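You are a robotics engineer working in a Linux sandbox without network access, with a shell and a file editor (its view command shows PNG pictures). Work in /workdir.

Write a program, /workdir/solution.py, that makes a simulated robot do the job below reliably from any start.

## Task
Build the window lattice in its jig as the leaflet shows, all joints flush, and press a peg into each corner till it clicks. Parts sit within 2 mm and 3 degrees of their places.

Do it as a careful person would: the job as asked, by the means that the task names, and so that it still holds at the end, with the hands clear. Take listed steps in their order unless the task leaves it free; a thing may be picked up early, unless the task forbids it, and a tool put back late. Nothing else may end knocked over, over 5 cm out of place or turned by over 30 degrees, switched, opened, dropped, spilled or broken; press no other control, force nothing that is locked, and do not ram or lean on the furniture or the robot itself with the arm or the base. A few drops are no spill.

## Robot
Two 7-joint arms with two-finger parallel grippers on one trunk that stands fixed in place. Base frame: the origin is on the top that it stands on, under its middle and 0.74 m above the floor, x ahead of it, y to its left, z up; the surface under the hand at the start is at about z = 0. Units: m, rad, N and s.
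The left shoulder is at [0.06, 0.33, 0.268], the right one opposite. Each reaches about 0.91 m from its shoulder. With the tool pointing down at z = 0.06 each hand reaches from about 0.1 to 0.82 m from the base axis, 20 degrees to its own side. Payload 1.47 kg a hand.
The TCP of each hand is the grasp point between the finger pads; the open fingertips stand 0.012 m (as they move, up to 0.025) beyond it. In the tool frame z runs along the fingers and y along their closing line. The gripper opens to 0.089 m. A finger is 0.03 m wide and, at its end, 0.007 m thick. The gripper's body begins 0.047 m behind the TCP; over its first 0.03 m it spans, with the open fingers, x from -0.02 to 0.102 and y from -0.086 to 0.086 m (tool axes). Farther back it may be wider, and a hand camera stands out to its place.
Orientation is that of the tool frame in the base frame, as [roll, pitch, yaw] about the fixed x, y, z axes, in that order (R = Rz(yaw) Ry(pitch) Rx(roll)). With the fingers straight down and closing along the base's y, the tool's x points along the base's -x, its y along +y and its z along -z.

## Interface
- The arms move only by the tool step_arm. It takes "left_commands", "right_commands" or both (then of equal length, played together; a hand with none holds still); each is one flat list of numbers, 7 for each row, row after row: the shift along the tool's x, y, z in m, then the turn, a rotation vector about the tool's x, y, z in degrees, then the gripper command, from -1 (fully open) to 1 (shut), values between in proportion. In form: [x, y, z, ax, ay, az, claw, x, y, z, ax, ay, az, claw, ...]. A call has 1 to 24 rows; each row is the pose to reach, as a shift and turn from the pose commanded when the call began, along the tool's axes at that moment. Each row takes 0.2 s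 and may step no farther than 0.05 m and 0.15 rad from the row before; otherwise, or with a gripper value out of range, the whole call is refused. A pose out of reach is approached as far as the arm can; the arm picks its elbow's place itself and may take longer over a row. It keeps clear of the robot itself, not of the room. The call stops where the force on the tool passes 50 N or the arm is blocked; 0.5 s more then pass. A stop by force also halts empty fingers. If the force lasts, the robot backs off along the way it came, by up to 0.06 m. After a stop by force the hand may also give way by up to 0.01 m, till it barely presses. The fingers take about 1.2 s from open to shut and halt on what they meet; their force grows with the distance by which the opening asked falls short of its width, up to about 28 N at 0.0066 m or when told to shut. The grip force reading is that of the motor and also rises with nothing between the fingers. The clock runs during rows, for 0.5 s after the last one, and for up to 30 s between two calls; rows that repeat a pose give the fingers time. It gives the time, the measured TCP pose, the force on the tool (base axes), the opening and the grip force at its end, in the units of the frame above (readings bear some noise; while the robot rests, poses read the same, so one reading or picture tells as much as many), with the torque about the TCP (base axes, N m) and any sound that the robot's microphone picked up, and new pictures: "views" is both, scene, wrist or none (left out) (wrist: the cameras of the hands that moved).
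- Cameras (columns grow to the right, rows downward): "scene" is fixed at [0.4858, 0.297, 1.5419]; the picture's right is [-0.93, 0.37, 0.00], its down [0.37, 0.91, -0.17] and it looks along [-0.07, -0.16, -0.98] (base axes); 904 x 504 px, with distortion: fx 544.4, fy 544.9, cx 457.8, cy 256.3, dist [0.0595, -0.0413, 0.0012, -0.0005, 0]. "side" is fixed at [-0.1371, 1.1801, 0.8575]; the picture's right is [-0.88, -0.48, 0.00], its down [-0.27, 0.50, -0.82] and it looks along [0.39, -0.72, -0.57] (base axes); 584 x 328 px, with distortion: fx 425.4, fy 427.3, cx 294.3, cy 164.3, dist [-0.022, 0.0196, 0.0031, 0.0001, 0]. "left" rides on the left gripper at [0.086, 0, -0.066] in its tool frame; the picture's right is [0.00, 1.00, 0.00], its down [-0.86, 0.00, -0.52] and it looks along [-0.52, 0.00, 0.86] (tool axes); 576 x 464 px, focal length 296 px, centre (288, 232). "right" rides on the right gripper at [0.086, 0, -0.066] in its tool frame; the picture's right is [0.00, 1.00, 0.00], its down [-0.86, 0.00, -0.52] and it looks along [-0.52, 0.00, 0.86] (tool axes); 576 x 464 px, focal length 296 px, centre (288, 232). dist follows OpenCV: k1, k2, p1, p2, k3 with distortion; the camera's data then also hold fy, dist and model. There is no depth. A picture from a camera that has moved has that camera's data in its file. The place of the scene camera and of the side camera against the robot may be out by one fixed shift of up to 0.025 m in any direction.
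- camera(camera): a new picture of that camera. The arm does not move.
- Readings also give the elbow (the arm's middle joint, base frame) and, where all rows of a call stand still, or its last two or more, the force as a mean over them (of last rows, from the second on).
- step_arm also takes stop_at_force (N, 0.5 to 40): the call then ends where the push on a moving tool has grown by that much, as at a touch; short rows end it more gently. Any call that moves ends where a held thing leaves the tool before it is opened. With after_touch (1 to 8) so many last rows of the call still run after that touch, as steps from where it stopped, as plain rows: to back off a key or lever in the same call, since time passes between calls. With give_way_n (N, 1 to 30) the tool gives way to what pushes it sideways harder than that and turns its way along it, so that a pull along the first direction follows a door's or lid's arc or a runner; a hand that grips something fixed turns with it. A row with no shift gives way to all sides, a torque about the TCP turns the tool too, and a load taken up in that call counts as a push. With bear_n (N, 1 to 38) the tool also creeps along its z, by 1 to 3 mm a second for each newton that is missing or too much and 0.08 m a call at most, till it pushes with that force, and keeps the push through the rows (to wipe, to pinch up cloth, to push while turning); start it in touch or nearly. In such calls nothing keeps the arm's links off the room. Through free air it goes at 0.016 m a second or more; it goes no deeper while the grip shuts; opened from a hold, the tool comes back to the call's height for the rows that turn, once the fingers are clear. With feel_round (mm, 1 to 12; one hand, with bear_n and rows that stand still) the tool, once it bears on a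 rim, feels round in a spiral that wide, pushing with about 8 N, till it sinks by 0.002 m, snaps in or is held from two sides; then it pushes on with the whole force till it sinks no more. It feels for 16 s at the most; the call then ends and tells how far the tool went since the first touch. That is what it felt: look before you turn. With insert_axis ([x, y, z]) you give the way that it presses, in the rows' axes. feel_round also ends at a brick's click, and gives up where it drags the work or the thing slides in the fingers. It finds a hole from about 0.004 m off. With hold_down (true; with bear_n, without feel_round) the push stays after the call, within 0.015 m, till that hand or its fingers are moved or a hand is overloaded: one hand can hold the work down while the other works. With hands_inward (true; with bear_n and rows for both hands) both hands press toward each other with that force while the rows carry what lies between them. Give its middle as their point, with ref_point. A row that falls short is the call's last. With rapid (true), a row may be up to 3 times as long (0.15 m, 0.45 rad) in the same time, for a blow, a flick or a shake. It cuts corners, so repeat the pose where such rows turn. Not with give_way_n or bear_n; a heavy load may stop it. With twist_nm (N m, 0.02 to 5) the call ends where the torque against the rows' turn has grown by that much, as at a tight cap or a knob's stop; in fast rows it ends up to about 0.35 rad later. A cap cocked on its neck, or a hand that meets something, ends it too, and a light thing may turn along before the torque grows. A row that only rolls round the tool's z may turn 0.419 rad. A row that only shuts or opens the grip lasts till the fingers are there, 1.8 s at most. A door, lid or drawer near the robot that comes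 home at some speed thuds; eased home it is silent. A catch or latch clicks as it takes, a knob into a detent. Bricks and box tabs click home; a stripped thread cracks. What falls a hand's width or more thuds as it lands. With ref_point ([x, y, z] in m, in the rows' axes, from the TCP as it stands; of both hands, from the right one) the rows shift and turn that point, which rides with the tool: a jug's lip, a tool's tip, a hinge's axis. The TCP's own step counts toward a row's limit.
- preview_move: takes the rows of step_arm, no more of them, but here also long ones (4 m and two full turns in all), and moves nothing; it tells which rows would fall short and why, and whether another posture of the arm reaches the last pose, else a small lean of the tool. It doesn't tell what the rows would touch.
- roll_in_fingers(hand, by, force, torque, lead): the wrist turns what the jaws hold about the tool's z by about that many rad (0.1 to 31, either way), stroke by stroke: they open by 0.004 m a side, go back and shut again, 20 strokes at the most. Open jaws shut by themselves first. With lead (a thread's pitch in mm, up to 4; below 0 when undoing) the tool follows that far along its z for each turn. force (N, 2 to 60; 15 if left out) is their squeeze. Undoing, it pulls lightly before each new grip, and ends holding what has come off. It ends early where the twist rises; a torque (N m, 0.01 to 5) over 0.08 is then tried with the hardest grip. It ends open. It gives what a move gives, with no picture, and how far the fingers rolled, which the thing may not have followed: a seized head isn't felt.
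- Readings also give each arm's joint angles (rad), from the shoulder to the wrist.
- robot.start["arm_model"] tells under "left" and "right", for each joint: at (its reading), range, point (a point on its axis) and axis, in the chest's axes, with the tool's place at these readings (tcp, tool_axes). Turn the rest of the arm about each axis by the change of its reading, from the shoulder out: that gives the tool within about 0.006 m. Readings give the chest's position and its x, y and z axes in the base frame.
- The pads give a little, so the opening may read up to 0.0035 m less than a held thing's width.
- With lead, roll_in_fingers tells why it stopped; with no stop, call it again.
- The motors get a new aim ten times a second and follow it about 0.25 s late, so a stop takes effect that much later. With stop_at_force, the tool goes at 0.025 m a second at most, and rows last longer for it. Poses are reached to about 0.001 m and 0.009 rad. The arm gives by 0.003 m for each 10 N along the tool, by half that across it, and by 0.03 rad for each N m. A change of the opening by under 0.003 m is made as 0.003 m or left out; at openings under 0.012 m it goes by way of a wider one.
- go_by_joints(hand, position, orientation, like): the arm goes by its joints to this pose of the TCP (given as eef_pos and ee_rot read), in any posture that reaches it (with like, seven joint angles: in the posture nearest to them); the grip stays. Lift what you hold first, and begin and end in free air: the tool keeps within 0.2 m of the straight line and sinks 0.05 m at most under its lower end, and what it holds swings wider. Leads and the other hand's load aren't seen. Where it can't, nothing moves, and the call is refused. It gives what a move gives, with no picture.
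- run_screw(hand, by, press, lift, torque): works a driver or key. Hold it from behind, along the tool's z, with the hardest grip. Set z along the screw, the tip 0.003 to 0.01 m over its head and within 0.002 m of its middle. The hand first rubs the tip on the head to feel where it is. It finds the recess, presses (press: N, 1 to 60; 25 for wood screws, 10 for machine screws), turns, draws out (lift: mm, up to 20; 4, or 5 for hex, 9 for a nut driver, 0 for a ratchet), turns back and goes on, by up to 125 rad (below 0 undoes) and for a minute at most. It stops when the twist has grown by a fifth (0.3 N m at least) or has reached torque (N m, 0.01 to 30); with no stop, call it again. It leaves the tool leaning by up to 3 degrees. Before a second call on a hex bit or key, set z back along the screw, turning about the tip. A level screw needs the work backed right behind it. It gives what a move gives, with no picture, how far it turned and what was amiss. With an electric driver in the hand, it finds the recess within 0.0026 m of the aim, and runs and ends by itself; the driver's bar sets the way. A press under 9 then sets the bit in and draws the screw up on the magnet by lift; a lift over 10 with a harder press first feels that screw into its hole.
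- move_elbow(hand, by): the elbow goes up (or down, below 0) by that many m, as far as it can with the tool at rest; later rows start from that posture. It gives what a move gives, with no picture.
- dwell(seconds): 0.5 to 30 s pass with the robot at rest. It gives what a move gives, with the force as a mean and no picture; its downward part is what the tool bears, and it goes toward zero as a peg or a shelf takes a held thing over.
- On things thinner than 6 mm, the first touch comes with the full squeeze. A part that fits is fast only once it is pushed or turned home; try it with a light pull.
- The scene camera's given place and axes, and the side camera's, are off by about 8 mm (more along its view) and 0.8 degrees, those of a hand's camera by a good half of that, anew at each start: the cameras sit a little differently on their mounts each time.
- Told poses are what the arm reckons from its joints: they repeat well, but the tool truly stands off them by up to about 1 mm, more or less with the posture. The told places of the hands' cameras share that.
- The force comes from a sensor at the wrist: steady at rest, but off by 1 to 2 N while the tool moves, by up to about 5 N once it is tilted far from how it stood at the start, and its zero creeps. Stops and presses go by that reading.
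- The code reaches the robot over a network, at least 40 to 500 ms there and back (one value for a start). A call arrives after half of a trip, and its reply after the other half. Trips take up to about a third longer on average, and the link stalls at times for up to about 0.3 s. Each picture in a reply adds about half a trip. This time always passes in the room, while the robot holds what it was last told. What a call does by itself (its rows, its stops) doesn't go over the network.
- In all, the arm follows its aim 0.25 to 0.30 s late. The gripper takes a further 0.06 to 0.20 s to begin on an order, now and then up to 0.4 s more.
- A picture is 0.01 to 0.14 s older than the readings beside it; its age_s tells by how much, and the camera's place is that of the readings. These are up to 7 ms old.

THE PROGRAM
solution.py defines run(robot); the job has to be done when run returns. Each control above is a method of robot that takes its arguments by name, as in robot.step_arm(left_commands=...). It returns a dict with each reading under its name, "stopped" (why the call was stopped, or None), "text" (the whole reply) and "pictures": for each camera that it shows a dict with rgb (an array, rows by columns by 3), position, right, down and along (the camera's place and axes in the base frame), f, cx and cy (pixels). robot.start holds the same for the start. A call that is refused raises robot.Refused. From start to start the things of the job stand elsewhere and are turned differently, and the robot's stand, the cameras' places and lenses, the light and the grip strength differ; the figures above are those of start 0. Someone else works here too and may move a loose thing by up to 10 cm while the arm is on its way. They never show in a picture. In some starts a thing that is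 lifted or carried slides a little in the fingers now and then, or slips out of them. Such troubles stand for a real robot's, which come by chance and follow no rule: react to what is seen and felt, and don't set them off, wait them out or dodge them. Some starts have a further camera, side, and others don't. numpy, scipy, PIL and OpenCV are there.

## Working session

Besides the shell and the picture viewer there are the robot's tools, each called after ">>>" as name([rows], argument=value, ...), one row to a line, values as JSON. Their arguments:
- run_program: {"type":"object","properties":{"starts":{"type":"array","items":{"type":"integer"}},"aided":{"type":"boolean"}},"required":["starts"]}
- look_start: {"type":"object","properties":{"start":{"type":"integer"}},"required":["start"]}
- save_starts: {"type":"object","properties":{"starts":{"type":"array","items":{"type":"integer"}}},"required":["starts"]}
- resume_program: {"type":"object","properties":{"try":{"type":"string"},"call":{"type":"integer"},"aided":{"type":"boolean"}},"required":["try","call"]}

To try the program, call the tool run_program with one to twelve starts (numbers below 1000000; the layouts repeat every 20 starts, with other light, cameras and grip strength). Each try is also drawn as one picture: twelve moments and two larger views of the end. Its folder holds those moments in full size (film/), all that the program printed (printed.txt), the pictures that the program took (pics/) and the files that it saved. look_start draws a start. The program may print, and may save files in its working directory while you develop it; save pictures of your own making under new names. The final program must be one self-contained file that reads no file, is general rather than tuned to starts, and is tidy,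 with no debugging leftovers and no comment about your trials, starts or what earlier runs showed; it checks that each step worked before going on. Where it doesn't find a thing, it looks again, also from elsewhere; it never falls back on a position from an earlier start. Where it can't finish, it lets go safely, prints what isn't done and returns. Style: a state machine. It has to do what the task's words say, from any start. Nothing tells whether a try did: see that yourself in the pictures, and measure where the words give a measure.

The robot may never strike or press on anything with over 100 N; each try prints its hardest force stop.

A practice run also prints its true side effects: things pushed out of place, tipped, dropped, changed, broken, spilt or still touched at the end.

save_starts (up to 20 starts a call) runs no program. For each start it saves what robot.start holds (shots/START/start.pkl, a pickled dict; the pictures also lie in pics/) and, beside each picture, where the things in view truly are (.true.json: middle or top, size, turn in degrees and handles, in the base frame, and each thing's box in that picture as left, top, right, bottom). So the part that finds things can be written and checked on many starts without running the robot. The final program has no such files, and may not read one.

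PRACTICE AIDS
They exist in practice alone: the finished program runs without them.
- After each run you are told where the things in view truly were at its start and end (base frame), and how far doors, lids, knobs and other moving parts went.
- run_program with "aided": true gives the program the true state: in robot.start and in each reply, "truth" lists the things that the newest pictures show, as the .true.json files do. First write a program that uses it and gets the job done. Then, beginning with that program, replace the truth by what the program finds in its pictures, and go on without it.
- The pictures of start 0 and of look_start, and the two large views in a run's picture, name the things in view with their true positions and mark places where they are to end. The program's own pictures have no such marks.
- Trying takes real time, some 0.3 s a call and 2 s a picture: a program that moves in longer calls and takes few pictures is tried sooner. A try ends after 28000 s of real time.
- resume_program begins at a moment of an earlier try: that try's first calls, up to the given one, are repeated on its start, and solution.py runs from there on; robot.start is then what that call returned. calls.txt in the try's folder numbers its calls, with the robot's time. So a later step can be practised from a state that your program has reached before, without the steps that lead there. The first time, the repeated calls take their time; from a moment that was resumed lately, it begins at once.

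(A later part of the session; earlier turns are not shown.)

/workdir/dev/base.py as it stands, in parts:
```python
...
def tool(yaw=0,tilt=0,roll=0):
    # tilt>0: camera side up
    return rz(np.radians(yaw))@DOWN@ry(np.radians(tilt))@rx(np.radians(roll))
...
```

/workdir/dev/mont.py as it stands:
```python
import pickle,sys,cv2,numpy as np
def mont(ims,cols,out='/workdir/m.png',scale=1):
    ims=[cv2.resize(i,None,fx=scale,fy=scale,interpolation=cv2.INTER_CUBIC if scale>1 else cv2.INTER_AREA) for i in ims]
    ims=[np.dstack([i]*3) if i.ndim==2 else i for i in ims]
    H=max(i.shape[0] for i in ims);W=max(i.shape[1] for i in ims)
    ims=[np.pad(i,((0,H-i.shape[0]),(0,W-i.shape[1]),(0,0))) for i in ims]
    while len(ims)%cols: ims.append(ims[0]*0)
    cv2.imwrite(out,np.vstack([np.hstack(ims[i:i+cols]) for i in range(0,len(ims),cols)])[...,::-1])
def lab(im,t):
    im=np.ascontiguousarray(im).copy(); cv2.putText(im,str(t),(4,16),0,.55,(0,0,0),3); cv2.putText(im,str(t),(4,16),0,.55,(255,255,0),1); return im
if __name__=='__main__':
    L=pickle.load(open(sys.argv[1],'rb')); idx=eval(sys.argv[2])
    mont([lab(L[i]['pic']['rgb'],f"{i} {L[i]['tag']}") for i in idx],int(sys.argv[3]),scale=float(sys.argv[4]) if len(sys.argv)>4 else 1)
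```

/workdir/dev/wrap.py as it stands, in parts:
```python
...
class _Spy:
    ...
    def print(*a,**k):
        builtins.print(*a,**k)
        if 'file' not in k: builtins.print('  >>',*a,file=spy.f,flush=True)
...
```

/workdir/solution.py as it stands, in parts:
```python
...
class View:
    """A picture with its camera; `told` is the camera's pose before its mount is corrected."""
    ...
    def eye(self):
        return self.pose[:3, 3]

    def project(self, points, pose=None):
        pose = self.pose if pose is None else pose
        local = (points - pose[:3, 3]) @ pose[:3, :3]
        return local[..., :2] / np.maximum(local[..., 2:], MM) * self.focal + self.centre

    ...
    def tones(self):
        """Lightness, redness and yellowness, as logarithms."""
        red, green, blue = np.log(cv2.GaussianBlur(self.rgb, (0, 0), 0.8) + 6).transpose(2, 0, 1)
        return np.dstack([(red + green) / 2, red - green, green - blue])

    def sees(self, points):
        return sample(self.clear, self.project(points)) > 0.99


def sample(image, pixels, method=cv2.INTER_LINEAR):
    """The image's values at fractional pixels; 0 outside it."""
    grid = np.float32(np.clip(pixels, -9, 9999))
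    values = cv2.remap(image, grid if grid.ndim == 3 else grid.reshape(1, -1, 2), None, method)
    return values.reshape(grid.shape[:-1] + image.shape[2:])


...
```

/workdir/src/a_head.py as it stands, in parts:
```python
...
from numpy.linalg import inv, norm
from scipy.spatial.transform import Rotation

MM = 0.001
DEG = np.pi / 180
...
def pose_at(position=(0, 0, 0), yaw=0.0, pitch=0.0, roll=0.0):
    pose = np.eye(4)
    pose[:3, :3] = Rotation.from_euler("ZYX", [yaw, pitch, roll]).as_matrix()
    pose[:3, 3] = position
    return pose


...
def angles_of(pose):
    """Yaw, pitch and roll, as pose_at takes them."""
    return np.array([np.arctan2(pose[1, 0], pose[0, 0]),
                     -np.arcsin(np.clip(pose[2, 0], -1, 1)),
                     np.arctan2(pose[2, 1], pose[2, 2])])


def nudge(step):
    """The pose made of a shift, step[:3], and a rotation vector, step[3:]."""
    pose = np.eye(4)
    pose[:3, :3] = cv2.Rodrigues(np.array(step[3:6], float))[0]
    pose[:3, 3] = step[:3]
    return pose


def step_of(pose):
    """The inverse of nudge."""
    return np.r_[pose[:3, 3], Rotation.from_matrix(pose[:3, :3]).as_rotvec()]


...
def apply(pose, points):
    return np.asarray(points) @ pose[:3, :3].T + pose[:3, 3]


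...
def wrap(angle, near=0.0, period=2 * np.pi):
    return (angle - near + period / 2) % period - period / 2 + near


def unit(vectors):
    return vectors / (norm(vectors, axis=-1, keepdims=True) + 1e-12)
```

>>> run_program(starts=[3], aided=true)

```text
start 3: the program ran to its end; ended at 152 s after 99 calls; force stops 0; side effects: none; picture: runs/006_start3/film.png
truly, at the start (base frame, m): lattice stile middle [0.383, 0.155, 0.011], turned -5.0 degrees; lower lattice bar middle [0.398, 0.246, 0.011], turned 1.0 degrees; lower lattice bar middle [0.41, 0.292, 0.011], turned 178.0 degrees; lower lattice bar middle [0.415, 0.343, 0.011], turned -6.0 degrees; lattice stile middle [0.325, 0.208, 0.011], turned 0.0 degrees; lattice rail middle [0.357, -0.218, 0.011], turned 1.0 degrees; cross lattice bar middle [0.294, -0.328, 0.011], turned -1.0 degrees; cross lattice bar middle [0.365, -0.37, 0.011], turned 3.0 degrees; cross lattice bar middle [0.371, -0.409, 0.011], turned 1.0 degrees; cross lattice bar middle [0.393, -0.464, 0.011], turned 7.0 degrees; lattice rail middle [0.353, -0.271, 0.011], turned 0.0 degrees; corner peg middle [0.216, 0.365, 0.008], turned 128.0 degrees; corner peg middle [0.111, 0.186, 0.008], turned -66.0 degrees; corner peg middle [0.446, 0.505, 0.008], turned -69.0 degrees; corner peg middle [0.197, 0.416, 0.008], turned -26.0 degrees; leaflet middle [0.641, 0.007, 0.133], turned -91.0 degrees
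truly, at the end (base frame, m): lattice stile middle [0.383, 0.155, 0.011], turned -5.0 degrees; lower lattice bar middle [0.398, 0.246, 0.011], turned 1.0 degrees; lower lattice bar middle [0.41, 0.292, 0.011], turned 178.0 degrees; lower lattice bar middle [0.415, 0.343, 0.011], turned -6.0 degrees; lattice stile middle [0.325, 0.208, 0.011], turned 0.0 degrees; lattice rail middle [0.357, -0.218, 0.011], turned 1.0 degrees; cross lattice bar middle [0.294, -0.328, 0.011], turned -1.0 degrees; cross lattice bar middle [0.365, -0.37, 0.011], turned 3.0 degrees; cross lattice bar middle [0.371, -0.409, 0.011], turned 1.0 degrees; cross lattice bar middle [0.393, -0.464, 0.011], turned 7.0 degrees; lattice rail middle [0.353, -0.271, 0.011], turned 0.0 degrees; corner peg middle [0.216, 0.365, 0.008], turned 128.0 degrees; corner peg middle [0.111, 0.186, 0.008], turned -66.0 degrees; corner peg middle [0.446, 0.505, 0.008], turned -69.0 degrees; corner peg middle [0.197, 0.416, 0.008], turned -26.0 degrees; slat blank middle [0.334, -0.542, 0.066], turned -90.0 degrees
sway mean [ 0.12  0.29 -0.51  1.8   1.75  0.25] sd [0.1  0.21 0.27 1.53 0.66 0.43]
sway+4 mean [-0.11  0.09 -0.45 -1.8   1.5  -0.75] sd [0.14 0.32 0.25 1.7  0.5  0.97]
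sway+call mean [-0.26  0.2  -0.54 -0.12  2.   -2.75] sd [0.07 0.12 0.17 2.53 0.   0.97]
sway0 mean [-0.31  0.29 -0.56  1.19  1.25 -1.63] sd [0.18 0.34 0.34 1.69 0.97 2.69]
slow mean [-0.25  0.25 -0.45 -0.4   0.88  0.25] sd [0.17 0.25 0.27 1.84 0.93 0.66]
small mean [-0.09  0.24 -0.31  1.3   0.5  -0.  ] sd [0.08 0.12 0.31 0.51 0.87 0.  ]
small+- mean [-0.2   0.07 -0.22 -1.47  0.   -1.  ] sd [0.16 0.16 0.2  1.05 0.   1.  ]
yaw+- mean [-0.24  0.11 -0.15 -1.44 -0.    0.62] sd [0.05 0.09 0.12 0.84 0.   2.29]
zonly mean [-0.06  0.37 -0.47 -1.59  0.   -0.  ] sd [0.19 0.25 0.29 0.   0.   0.  ]
zslow mean [-0.14  0.45 -0.36 -1.59  0.   -0.  ] sd [0.07 0.12 0.16 0.   0.   0.  ]
3 [-0.2   0.6  -0.7  -1.59  0.   -0.  ] [-0.3   0.5  -0.5  -1.59  0.   -0.  ]
-3 [-0.4   0.5  -0.5  -1.59  0.   -0.  ] [-0.5   0.2  -0.8  -1.59  0.   -0.  ]
5 [-0.5   0.2  -0.9  -1.59 -0.01  9.  ] [-0.1   0.3  -0.9  -1.59 -0.01  9.  ]
-5 [-0.2   0.2  -0.6  -1.59  1.   -4.  ] [ 0.    0.3  -0.6  -1.59  1.   -4.  ]
```

View /workdir/m.png

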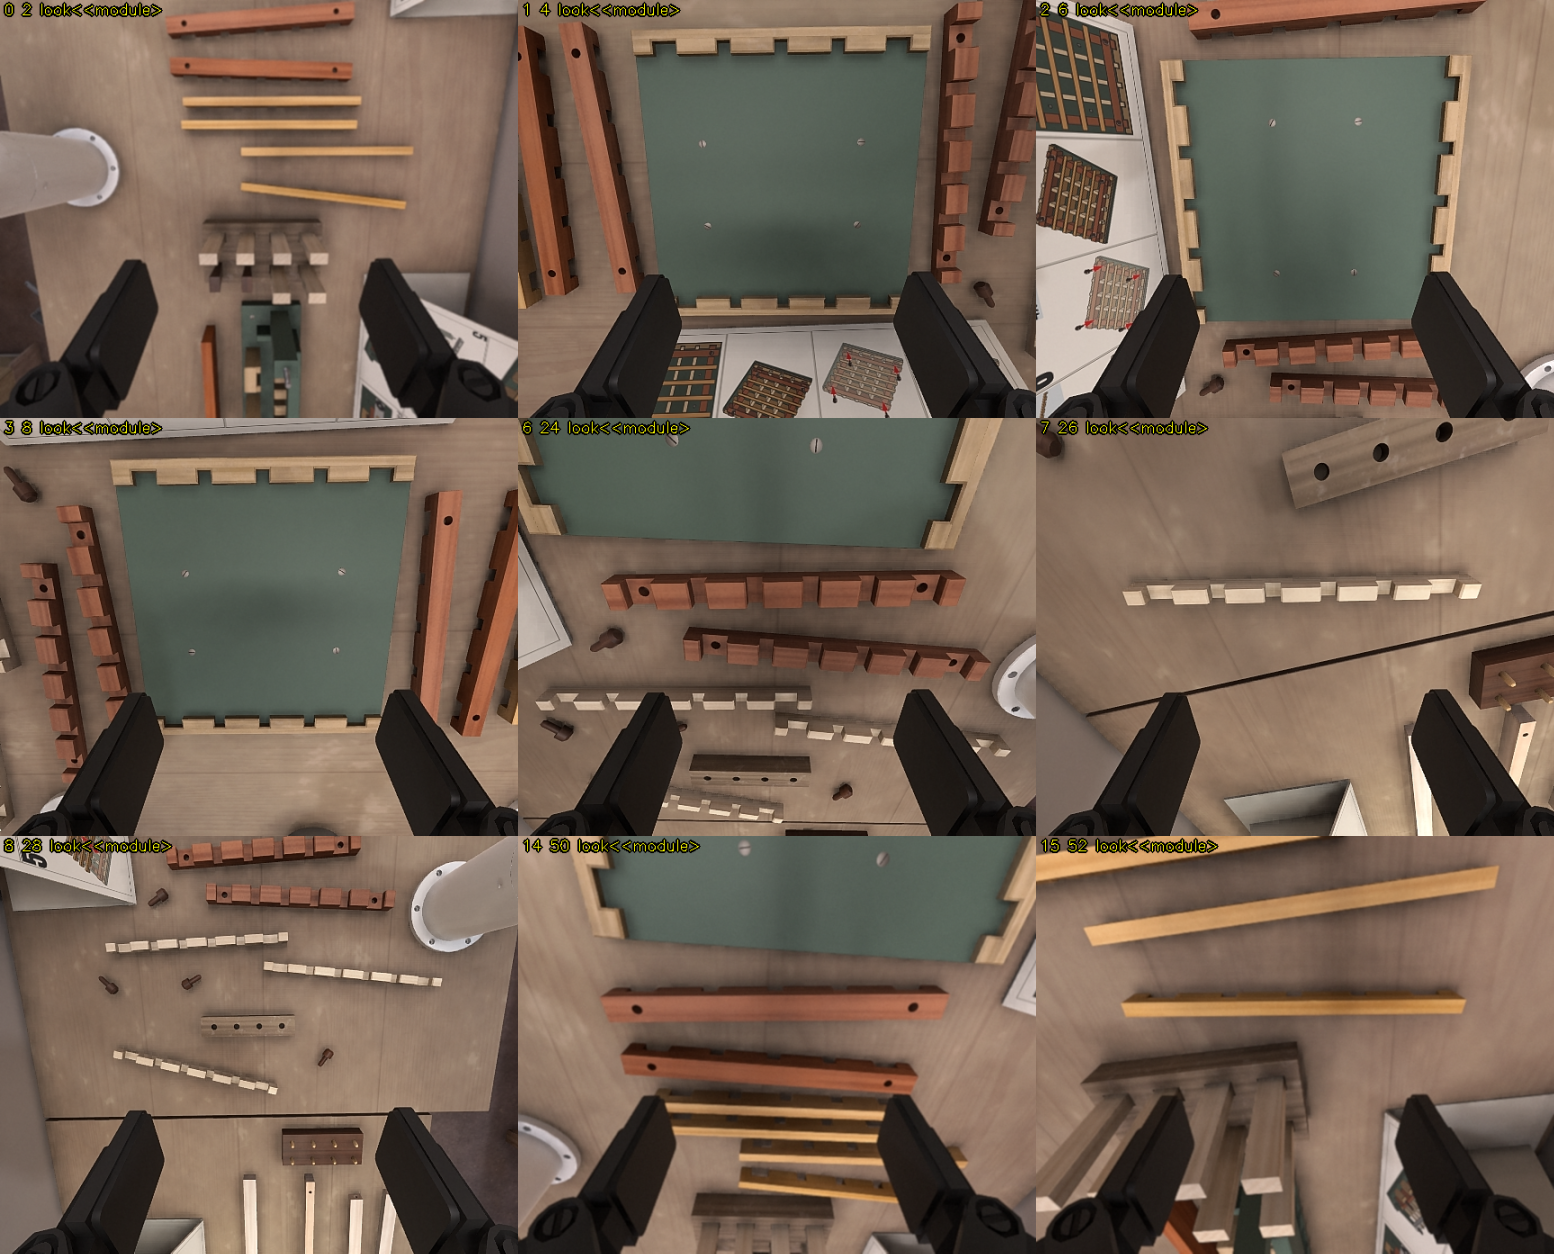

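```bash
cd /workdir; cat > src/b_kit.py <<'E'

# -------------------------------------------------------------------------- the kit
# An outline is an array of edge samples: point, direction, and the way into the face.


def edge(start, end, inward, spacing=5 * MM):
    start, end = np.array(start), np.array(end)
    count = max(3, round(norm(end - start) / spacing))
    return [(p, unit(end - start), inward) for p in np.linspace(start, end, count + 2)[1:-1]]


def rim(centre, radius, count=12):
    """The edge of a hole in a level face."""
    spokes = [np.array([np.cos(a), np.sin(a), 0]) for a in np.arange(count) * 2 * np.pi / count]
    return [(centre + radius * spoke, np.cross(Z, spoke), spoke) for spoke in spokes]


def placed(pose, outline):
    moved = outline @ pose[:3, :3].T
    moved[:, 0] += pose[:3, 3]
    return moved


def lands(half_length, slots):
    """The stretches between slots that are given as (middle, half width)."""
    cuts = [-half_length, *(c + s * w for c, w in sorted(slots) for s in (-1, 1)), half_length]
    return list(zip(cuts[::2], cuts[1::2]))


BAR_HEIGHT = 22 * MM
CHAMFER = 1.6 * MM
PLAY = 0.25 * MM
HOLE_RADIUS = 4.15 * MM
PLATE_TOP, COMB_TOP = 12 * MM, 20 * MM
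LATTICE_TOP = PLATE_TOP + BAR_HEIGHT
JIG_HALF = np.array([147, 141.4]) * MM


@dataclass(frozen=True)
class Kind:
    """A kind of bar. Its frame lies in its middle, with x along it and z up."""

    name: str
    half_length: float
    half_width: float
    seats: tuple
    upper: bool
    colour: str

    @property
    def half_size(self):
        return np.array([self.half_length, self.half_width, BAR_HEIGHT / 2])

    @property
    def notches(self):
        return [(c, k.half_width + PLAY) for k in KINDS if k.upper != self.upper for c in k.seats]

    def seat(self, offset):
        """The bar's pose in the jig's frame."""
        z = PLATE_TOP + BAR_HEIGHT / 2
        return pose_at((offset, 0, z), 90 * DEG) if self.upper else pose_at((0, offset, z))

    @cached_property
    def outline(self):
        length, width, top = self.half_size
        edges = []
        for start, end in lands(length, [] if self.upper else self.notches):
            for s, x in ((1, start), (-1, end)):
                z = top if abs(x) == length else top - CHAMFER
                edges += edge((start, s * width, top), (end, s * width, top), -s * Y)
                edges += edge((x, -width, z), (x, width, z), s * X, 2 * MM if self.upper else 4 * MM)
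        if self is RAIL:
            edges += [e for x in STILE.seats for e in rim((x, 0, top), HOLE_RADIUS)]
        return np.array(edges)


STILE = Kind("stile", 138 * MM, 11 * MM, (-0.110, 0.110), False, "red")
LOWER = Kind("lower bar", 138 * MM, 6 * MM, (-0.054, 0.0, 0.054), False, "pale")
RAIL = Kind("rail", 136 * MM, 11 * MM, (0.112, -0.112), True, "red")
CROSS = Kind("cross bar", 136 * MM, 6 * MM, (0.066, -0.066, 0.022, -0.022), True, "yellow")
KINDS = (STILE, LOWER, RAIL, CROSS)


def jig_outline():
    pockets = [(c, w - PLAY / 2) for c, w in RAIL.notches]
    back, front, z = STILE.half_length + PLAY, 127 * MM, COMB_TOP - CHAMFER
    edges = []
    for s in (1, -1):
        for start, end in lands(JIG_HALF[1], pockets):
            edges += edge((s * front, start, z), (s * front, end, z), s * X)
        for c, w in pockets:
            edges += edge((s * back, c - w, z), (s * back, c + w, z), s * X)
            for t in (1, -1):
                edges += edge((s * back, c + t * w, z), (s * front, c + t * w, z), t * Y)
        y = s * JIG_HALF[1]
        edges += edge((-0.115, y, PLATE_TOP), (0.115, y, PLATE_TOP), -s * Y, 10 * MM)
    return np.array(edges)


JIG_OUTLINE = jig_outline()

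E
cat > src/d_fit.py <<'E'

# --------------------------------------------------------------------- edge fitting


def find_edges(view, local, reach):
    """Looks across each sample of an outline, given in the camera's frame, for its edge.

    Returns the pixels found, the outward normals, and which samples were seen and found.
    """
    points, along, inward = local.transpose(1, 0, 2)
    at, ahead, inside = (view.project(points + MM * d, np.eye(4)) for d in (0, along, inward))
    tangent = unit(ahead - at)
    normal = tangent[:, ::-1] * [1, -1]
    normal *= np.where(np.sum(normal * (inside - at), 1) > 0, -1, 1)[:, None]
    steps = np.arange(-reach - 1.5, reach + 1.6, 0.5)
    line = at[:, None] + steps[:, None] * normal[:, None]
    seen = (sample(view.clear, line).min(1) > 0.99) & (points[:, 2] > 0.02)
    colours = np.mean([sample(view.rgb, line + k * tangent[:, None], cv2.INTER_CUBIC)
                       for k in (-1, 0, 1)], axis=0)
    face = colours[:, :2].mean(1, keepdims=True)
    # Shade changes the lightness within a face, so a change of hue counts for more.
    change = colours - face
    change -= 0.5 * unit(face) * np.sum(change * unit(face), 2, keepdims=True)
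    distance = norm(change, axis=2) / (norm(face, axis=2) + 60)
    slope = distance[:, 2:] - distance[:, :-2]
    peak = slope[:, 1:-1].argmax(1) + 1
    before, best, after = (slope[np.arange(len(at)), peak + k] for k in (-1, 0, 1))
    offset = steps[peak + 1] + 0.25 * (after - before) / np.maximum(2 * best - before - after, 1e-6)
    found = seen & (best > 0.018) & (best >= np.maximum(before, after))
    return at + np.where(found, offset, 0)[:, None] * normal, normal, seen, found


def solve(views, outline, poses_in_views, spread, reaches):
    """Fits the parameters of poses_in_views, which start at 0 and are known to `spread`.

    `outline` is an array, or a function of the eye's place in the model's frame. Returns the
    parameters and, for each view, which samples were seen and which of them matched.
    """
    spread = np.asarray(spread, float)
    x = np.zeros(len(spread))

    def misses(x):
        return [np.sum((view.project(apply(pose, points), np.eye(4)) - pixels) * normal, 1)
                for view, pose, (points, pixels, normal, _, _)
                in zip(views, poses_in_views(x * spread), matches)]

    for reach in reaches:
        matches = []
        for view, pose in zip(views, poses_in_views(x * spread)):
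            edges = outline(inv(pose)[:3, 3]) if callable(outline) else outline
            matches.append((edges[:, 0], *find_edges(view, placed(pose, edges), reach)))
        found = np.concatenate([m[4] for m in matches])
        miss = np.concatenate(misses(x))[found]
        slopes = np.transpose([(np.concatenate(misses(x + d))[found] - miss) / 0.01
                               for d in 0.01 * np.eye(len(x))])
        step = np.zeros(len(x))
        for scale in np.geomspace(reach, max(0.4, reach / 6), 6):
            weighted = slopes.T / (1 + ((miss + slopes @ step) / scale) ** 2)
            step = -np.linalg.solve(weighted @ slopes + np.eye(len(x)), weighted @ miss + x)
        x += step
    return x * spread, [(m[3], m[4] & (abs(miss) < 1)) for m, miss in zip(matches, misses(x))]


@dataclass
class Fit:
    """A fitted pose, with the outline's samples that were seen and that matched."""

    pose: np.ndarray
    seen: np.ndarray
    matched: np.ndarray

    @property
    def support(self):
        return self.matched.sum() / max(self.seen.sum(), 12)


def leeway(shift, turn):
    """How far a pose may be off, from mm and degrees along and about its own axes."""
    return np.r_[np.ones(3) * shift * MM, np.ones(3) * turn * DEG]


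def fit(views, outline, pose, spread, reaches=(4, 3, 2, 1.5)):
    starts = [inv(view.pose) @ pose for view in views]
    step, marks = solve(views, outline, lambda x: [s @ nudge(x) for s in starts], spread, reaches)
    return Fit(pose @ nudge(step), *np.sum(marks, axis=0))

E
cat > src/d_jig.py <<'E'

# ------------------------------------------------------------------ finding the jig


def level_grid(low, high, z, pitch):
    x, y = np.meshgrid(*(np.arange(a, b, pitch) for a, b in zip(low, high)), indexing="ij")
    return np.dstack([x, y, np.full(x.shape, z)])


def spot_jig(views):
    """The rough pose of the jig's green plate, or None."""
    pitch = 3 * MM
    grid = level_grid((0, -0.55), (0.8, 0.55), PLATE_TOP, pitch)
    green = np.zeros(grid.shape[:2], np.float32)
    for view in views:
        redness, seen = sample(view.tones[..., 1], view.project(grid)), view.sees(grid)
        if seen.any():
            green[seen & (redness < np.percentile(redness[seen], 65) - 0.2)] = 1
    size = int(0.26 / pitch)
    share = cv2.blur(green, (size, size), borderType=cv2.BORDER_CONSTANT)
    if share.max() < 0.7:
        return None
    middle = grid[np.unravel_index(share.argmax(), share.shape)]
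    green = cv2.morphologyEx(green, cv2.MORPH_OPEN, np.ones((9, 9))) > 0
    plate = grid[green & (abs(grid - middle).max(2) < 0.17)]
    centre, (along, across), angle = cv2.minAreaRect(np.float32(plate[:, :2] / MM))
    return pose_at((*np.multiply(centre, MM), 0), wrap(angle * DEG, 0, 90 * DEG))


def calibrate(views):
    """The camera's mount and the jig's pose, from views of the jig from several sides."""
    sightings = []
    for view in views:
        rough = spot_jig([view])
        if rough is not None:
            tries = [fit([view], JIG_OUTLINE, rough @ pose_at(shift * X), leeway((10, 10, 5), (0.5, 0.5, 3)),
                         (6, 5, 4, 3, 2)) for shift in (0, -7 * MM, 7 * MM)]
            best = max(tries, key=lambda f: f.support)
            if best.support > 0.6:
                sightings.append((view, inv(view.pose) @ best.pose))
    if len(sightings) < len(views):
        return None
    first = views[0].pose @ sightings[0][1]
    jig = pose_at((*first[:2, 3], 0), angles_of(first)[0])
    spread = np.r_[leeway(5, 0.5), leeway((20, 20, 0.2), (0.03, 0.03, 3))]

    def poses(x):
        return [inv(view.told @ nudge(x[:6])) @ jig @ nudge(x[6:]) for view in views]

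    def misses(x):
        points = JIG_OUTLINE[::10, 0]
        pairs = zip(poses(x * spread), sightings)
        return np.r_[np.ravel([apply(a, points) - apply(b, points) for a, (_, b) in pairs]) / MM, x]

    rough = least_squares(misses, np.zeros(12)).x * spread
    step, marks = solve(views, JIG_OUTLINE, lambda x: poses(rough + x), spread, (3, 2, 1.5))
    if min(Fit(jig, *mark).support for mark in marks) < 0.55:
        return None
    x = rough + step
    return nudge(x[:6]), jig @ nudge(x[6:])

E
sed -i 's/^from scipy.spatial/from scipy.optimize import least_squares\nfrom scipy.spatial/' src/a_head.py
cat > build.sh <<'E'
#!/bin/bash
# ./build.sh -> lib only; ./build.sh dev [extra.py] -> solution with wrapper; ./build.sh final
cd /workdir
cat src/*.py > dev/lib.py
case $1 in
dev) cat dev/lib.py $2 dev/wrap.py > solution.py;;
final) grep -v '^ *trace(' dev/lib.py > solution.py;;
esac
E
chmod +x build.sh; cat > dev/off.py <<'E'
import os,sys,glob,pickle,time
os.system('/workdir/build.sh')
import lib
from lib import *
from mont import mont,lab
lib.trace=lambda *a:None
np.set_printoptions(suppress=True,precision=2,linewidth=200)
def load(path):
    out=[]
    for l in pickle.load(open(path+'/log.pkl','rb')):
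        t=l['told']
        v=View(dict(rgb=l['pic']['rgb'],f=l['focal'],cx=288,cy=232,right=t[:3,0],down=t[:3,1],along=t[:3,2],position=t[:3,3]),l['tool'],l['opening'],l['mount'])
        v.log=l; out.append(v)
    return out
def P(p): return np.r_[p[:3,3]*1e3,angles_of(p)/DEG]
def draw(v,items,scale=1.5,crop=None,txt=None):
    im=cv2.resize(np.uint8(v.rgb),None,fx=scale,fy=scale,interpolation=cv2.INTER_CUBIC)
    for it in items:
        pts,ok=it if isinstance(it,tuple) else (it,np.ones(len(it)))
        for u,o in zip(v.project(pts),ok):
            if abs(u).max()<2000: cv2.circle(im,tuple(np.int32(((u+.5)*scale-.5)*16)),18,(0,80,255) if o else (255,0,255),-1,cv2.LINE_AA,4)
    if crop is not None:
        c,r=crop; c=np.int32(v.project(np.array(c))*scale); im=np.pad(im,((r,r),(r,r),(0,0)))[max(c[1],0):max(c[1],0)+2*r,max(c[0],0):max(c[0],0)+2*r]
    return lab(im,v.log['tag'] if txt is None else txt)
KN={'lattice stile':STILE,'lower lattice bar':LOWER,'lattice rail':RAIL,'cross lattice bar':CROSS}
E
cat > dev/t1.py <<'E'
from off import *
ALL=[]
for d in sorted(glob.glob('runs/005*')):
    V=load(d)
    for h,idx,touch in(('left',[1,2,3],4),('right',[9,10,11],12)):
        dz=V[touch].tool[2,3]-.037
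        for v in V:
            if v.log['cam']==h: v.told[2,3]-=dz; v.tool[2,3]-=dz; v.pose=v.told.copy()
        t=time.time(); r=calibrate([V[i] for i in idx])
        if r is None: print(d,h,'FAIL'); continue
        m,j=r
        for v in V:
            if v.log['cam']==h: v.pose=v.told@m; v.__dict__.pop('clear',0); v.log['mount']=m; v.log['jig']=j; v.log['told']=v.told
        fs=[fit([V[i]],JIG_OUTLINE,j,leeway(2,.2),(2,1.5)) for i in idx]
        print(d[-2:],h[0],round(dz*1e3,1),step_of(m)*1e3,P(j)[:4],np.array([f.support for f in fs]),np.array([norm(f.pose[:2,3]-j[:2,3])*1e3 for f in fs]),round(time.time()-t,1))
    os.makedirs('data/'+d[-2:],exist_ok=True); pickle.dump([v.log for v in V],open('data/'+d[-2:]+'/log.pkl','wb'))
ims=[]
for i in (4,5,6,12): 
    im=np.uint8(255*(V[i].rgb/255)**.6); im[cv2.morphologyEx(V[i].clear,cv2.MORPH_GRADIENT,np.ones((2,2)))>0]=(255,0,0); ims.append(im[200:])
mont(ims,2)
E
python3 dev/t1.py
```

```text
40 l 0.8 [  3.18  -3.51  -7.82   6.48   2.9  -14.78] [373.51 -29.42   0.     1.42] [1.   0.97 0.98] [0.11 0.12 0.15] 0.2
40 r 0.1 [ 2.28 -0.61  3.71  4.01 -0.62 -3.93] [372.47 -30.62   0.01  -0.  ] [0.97 0.99 0.99] [0.04 0.05 0.05] 0.2
41 l 0.5 [ 0.5  -0.56 -9.1  -2.67 -6.37 13.14] [322.21 -80.98  -0.04  -0.8 ] [0.98 0.97 0.98] [0.17 0.23 0.17] 0.2
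41 r 0.4 [  4.78  -2.53  -1.47   0.38   7.83 -21.82] [322.54 -79.99   0.02   1.09] [0.96 0.99 0.98] [0.15 0.21 0.15] 0.2
44 l 0.5 [ -0.44   4.55  -2.2    0.79   7.43 -21.54] [323.26 -80.01   0.05   1.38] [0.96 0.99 0.98] [0.27 0.38 0.19] 0.2
44 r 0.3 [-0.3   3.18 11.37  2.84 -4.25  8.55] [322.79 -79.85  -0.02  -0.38] [1. 1. 1.] [0.12 0.23 0.12] 0.2
48 l 0.3 [ -2.09  -2.53   4.85   0.66 -11.01  26.18] [373.56  70.26   0.01  -0.77] [0.91 0.99 0.98] [0.14 0.29 0.3 ] 0.2
48 r 0.3 [ -1.08   0.6   -2.04  -3.71  10.43 -18.91] [373.54  70.26  -0.01   1.31] [0.95 1.   0.99] [0.11 0.19 0.16] 0.2
50 l 0.5 [ -4.52  -6.92   1.36   7.3   -0.69 -16.83] [ 373.01 -130.48   -0.02    0.57] [0.99 0.99 1.  ] [0.26 0.16 0.12] 0.2
50 r 0.4 [ -3.8    2.7    2.54  -1.55   1.68 -11.9 ] [ 373.06 -130.39    0.01    0.89] [0.97 0.99 0.99] [0.1  0.12 0.11] 0.2
52 l 0.4 [ -4.93  -1.87 -11.09  -7.14  -3.86  -6.9 ] [373.43  69.99  -0.02  -0.09] [0.96 0.98 0.96] [0.04 0.05 0.  ] 0.2
52 r 0.0 [-6.96  0.51  1.14 -3.99  0.81 -4.25] [372.56  70.2    0.03   0.48] [0.97 0.98 0.99] [0.1  0.14 0.05] 0.2
54 l 0.5 [ -0.31   0.53 -10.11   3.2   -4.16   0.2 ] [373.08  69.35  -0.03   0.14] [0.97 0.99 1.  ] [0.07 0.09 0.06] 0.2
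54 r 0.2 [  4.26   0.52 -11.11  -4.54   6.61  -1.6 ] [372.96  70.1   -0.02   0.22] [1.   0.97 0.94] [0.03 0.01 0.05] 0.2
```

View /workdir/m.png

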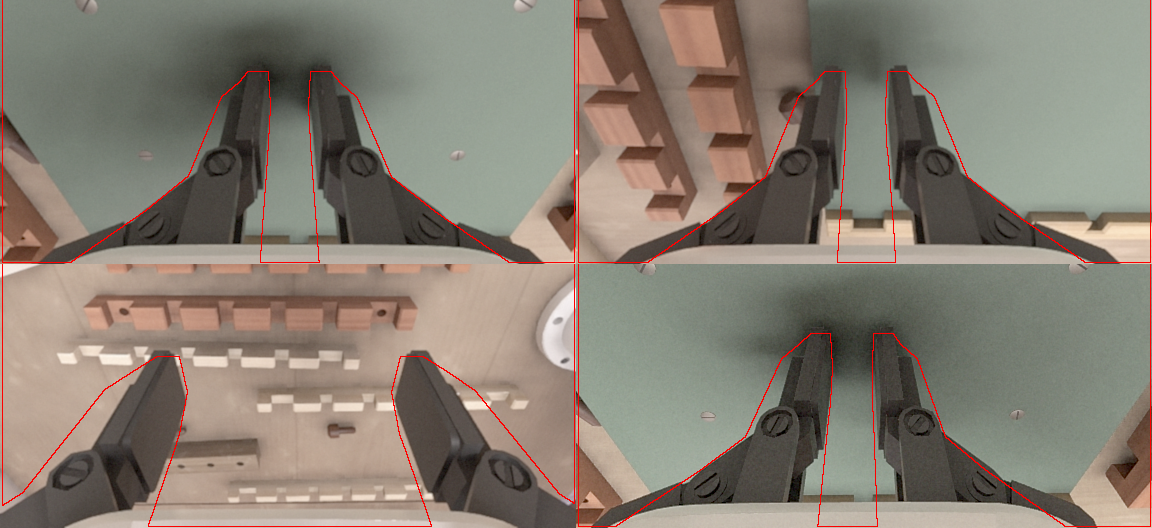

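```bash
cd /workdir; sed -i 's/(0.03, 0.03, 3))\]/(0.03, 0.03, 0.03))]/' src/d_jig.py; python3 dev/t1.py >/dev/null; sed -i 's/(0.03, 0.03, 0.03))\]/(0.03, 0.03, 3))]/' src/d_jig.py; cat > dev/t2.py <<'E'
from off import *
ims=[];S={}
for d in sorted(glob.glob('data/*')):
    V=load(d)
    for h,sv,cal in(('left',8,[1,2,3]),('right',0,[9,10,11])):
        v=V[sv]; j=v.log['jig']
        g=apply(j,level_grid((-.21,-.12),(-.16,.12),0,.005)).reshape(-1,3)
        ref=np.median(np.concatenate([sample(V[i].tones,V[i].project(g))[V[i].sees(g)] for i in cal]),0)
        g=level_grid(v.eye[:2]-.2,v.eye[:2]+.2,0,.005).reshape(-1,3); tb=sample(v.tones,v.project(g))[v.sees(g)]; ref2=np.median(tb,0)
        print(d[-2:],h[0],ref,ref2-ref,end=' ')
        E=[]
        for t in v.log['truth']:
            c=np.array(t['centre'])
            if c[1]*(1 if h=='left' else -1)<j[1,3]*(1 if h=='left' else -1): continue
            if t['name'] in KN:
                k=KN[t['name']]; f=fit([v],k.outline,pose_at(c,t['yaw']*DEG),leeway((3,3,.1),(.1,.1,1)))
                pts=np.array([((a+b)/2+s*(b-a),0,.011) for a,b in lands(k.half_length,[] if k.upper else k.notches) for s in(-.3,-.1,.1,.3)])
                pts=apply(f.pose,pts); pts=pts[v.sees(pts)]
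                if len(pts): S.setdefault(k.name,[]).append(np.r_[np.median(sample(v.tones,v.project(pts)),0)-ref2,f.support,(f.pose[:2,3]-c[:2])*1e3])
            elif t['name']=='corner peg' and v.sees(c[None])[0]:
                S.setdefault('peg',[]).append(np.r_[sample(v.tones,v.project(apply(pose_at(c,t['yaw']*DEG),[[-.009,0,0]])))[0]-ref2,0,0,0])
        print()
    if d[-2:] in('54','52','40'):
        v=V[6]; xs,zs=np.meshgrid(np.arange(-25,25,.125),np.arange(-40,20,.125)); tip=.012
        im=sample(v.rgb,v.project(apply(v.tool,np.dstack([xs*MM,xs*0+v.opening/2,zs*MM])))); im=np.uint8(255*np.clip(im/160,0,1)**.5)
        im[::80,:,0]=255; im[:,40::80,0]=255; ims.append(im)
for k,a in S.items(): print(k,np.min(a,0),np.median(a,0),np.max(a,0))
mont(ims,3)
E
python3 dev/t2.py
```

```text
40 l [5.05 0.14 0.12] [-0.21  0.02 -0.  ] 
40 r [5.11 0.14 0.13] [-0.14  0.04  0.01] 
41 l [5.18 0.16 0.18] [-0.25  0.03 -0.01] 
41 r [4.99 0.13 0.15] [-0.12  0.03  0.  ] 
44 l [5.25 0.13 0.09] [-0.25  0.02 -0.01] 
44 r [5.16 0.19 0.11] [-0.1   0.03 -0.  ] 
48 l [5.08 0.16 0.16] [-0.21  0.03  0.  ] 
48 r [5.06 0.16 0.15] [-0.18  0.04  0.  ] 
50 l [5.15 0.15 0.17] [-0.1   0.02  0.  ] 
50 r [5.14 0.14 0.13] [-0.07  0.04  0.02] 
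52 l [5.2  0.15 0.12] [-0.17  0.02 -0.01] 
52 r [5.07 0.1  0.09] [-0.06  0.04  0.01] 
54 l [5.18 0.17 0.16] [-0.16  0.02 -0.  ] 
54 r [5.25 0.16 0.18] [-0.09  0.01  0.  ] 
stile [-0.04  0.19  0.04  0.78 -1.79 -2.28] [ 0.05  0.22  0.07  0.86 -0.1  -0.47] [0.22 0.25 0.09 0.88 3.53 1.35]
lower bar [ 0.37 -0.16 -0.07  0.93 -2.72 -2.83] [ 0.49 -0.08 -0.03  0.97 -0.2  -0.23] [ 0.56 -0.05 -0.01  1.    1.65  1.69]
peg [-0.65 -0.01 -0.07  0.    0.    0.  ] [-0.47  0.1  -0.03  0.    0.    0.  ] [-0.3   0.28  0.13  0.    0.    0.  ]
rail [ 0.01  0.21  0.08  0.99 -1.31 -0.72] [ 0.13  0.24  0.13  1.   -0.65 -0.35] [ 0.17  0.3   0.19  1.   -0.09  0.42]
cross bar [ 0.24 -0.04  0.17  1.   -1.66 -0.93] [ 0.34  0.07  0.22  1.   -0.66 -0.05] [0.4  0.12 0.39 1.   0.7  0.93]
```

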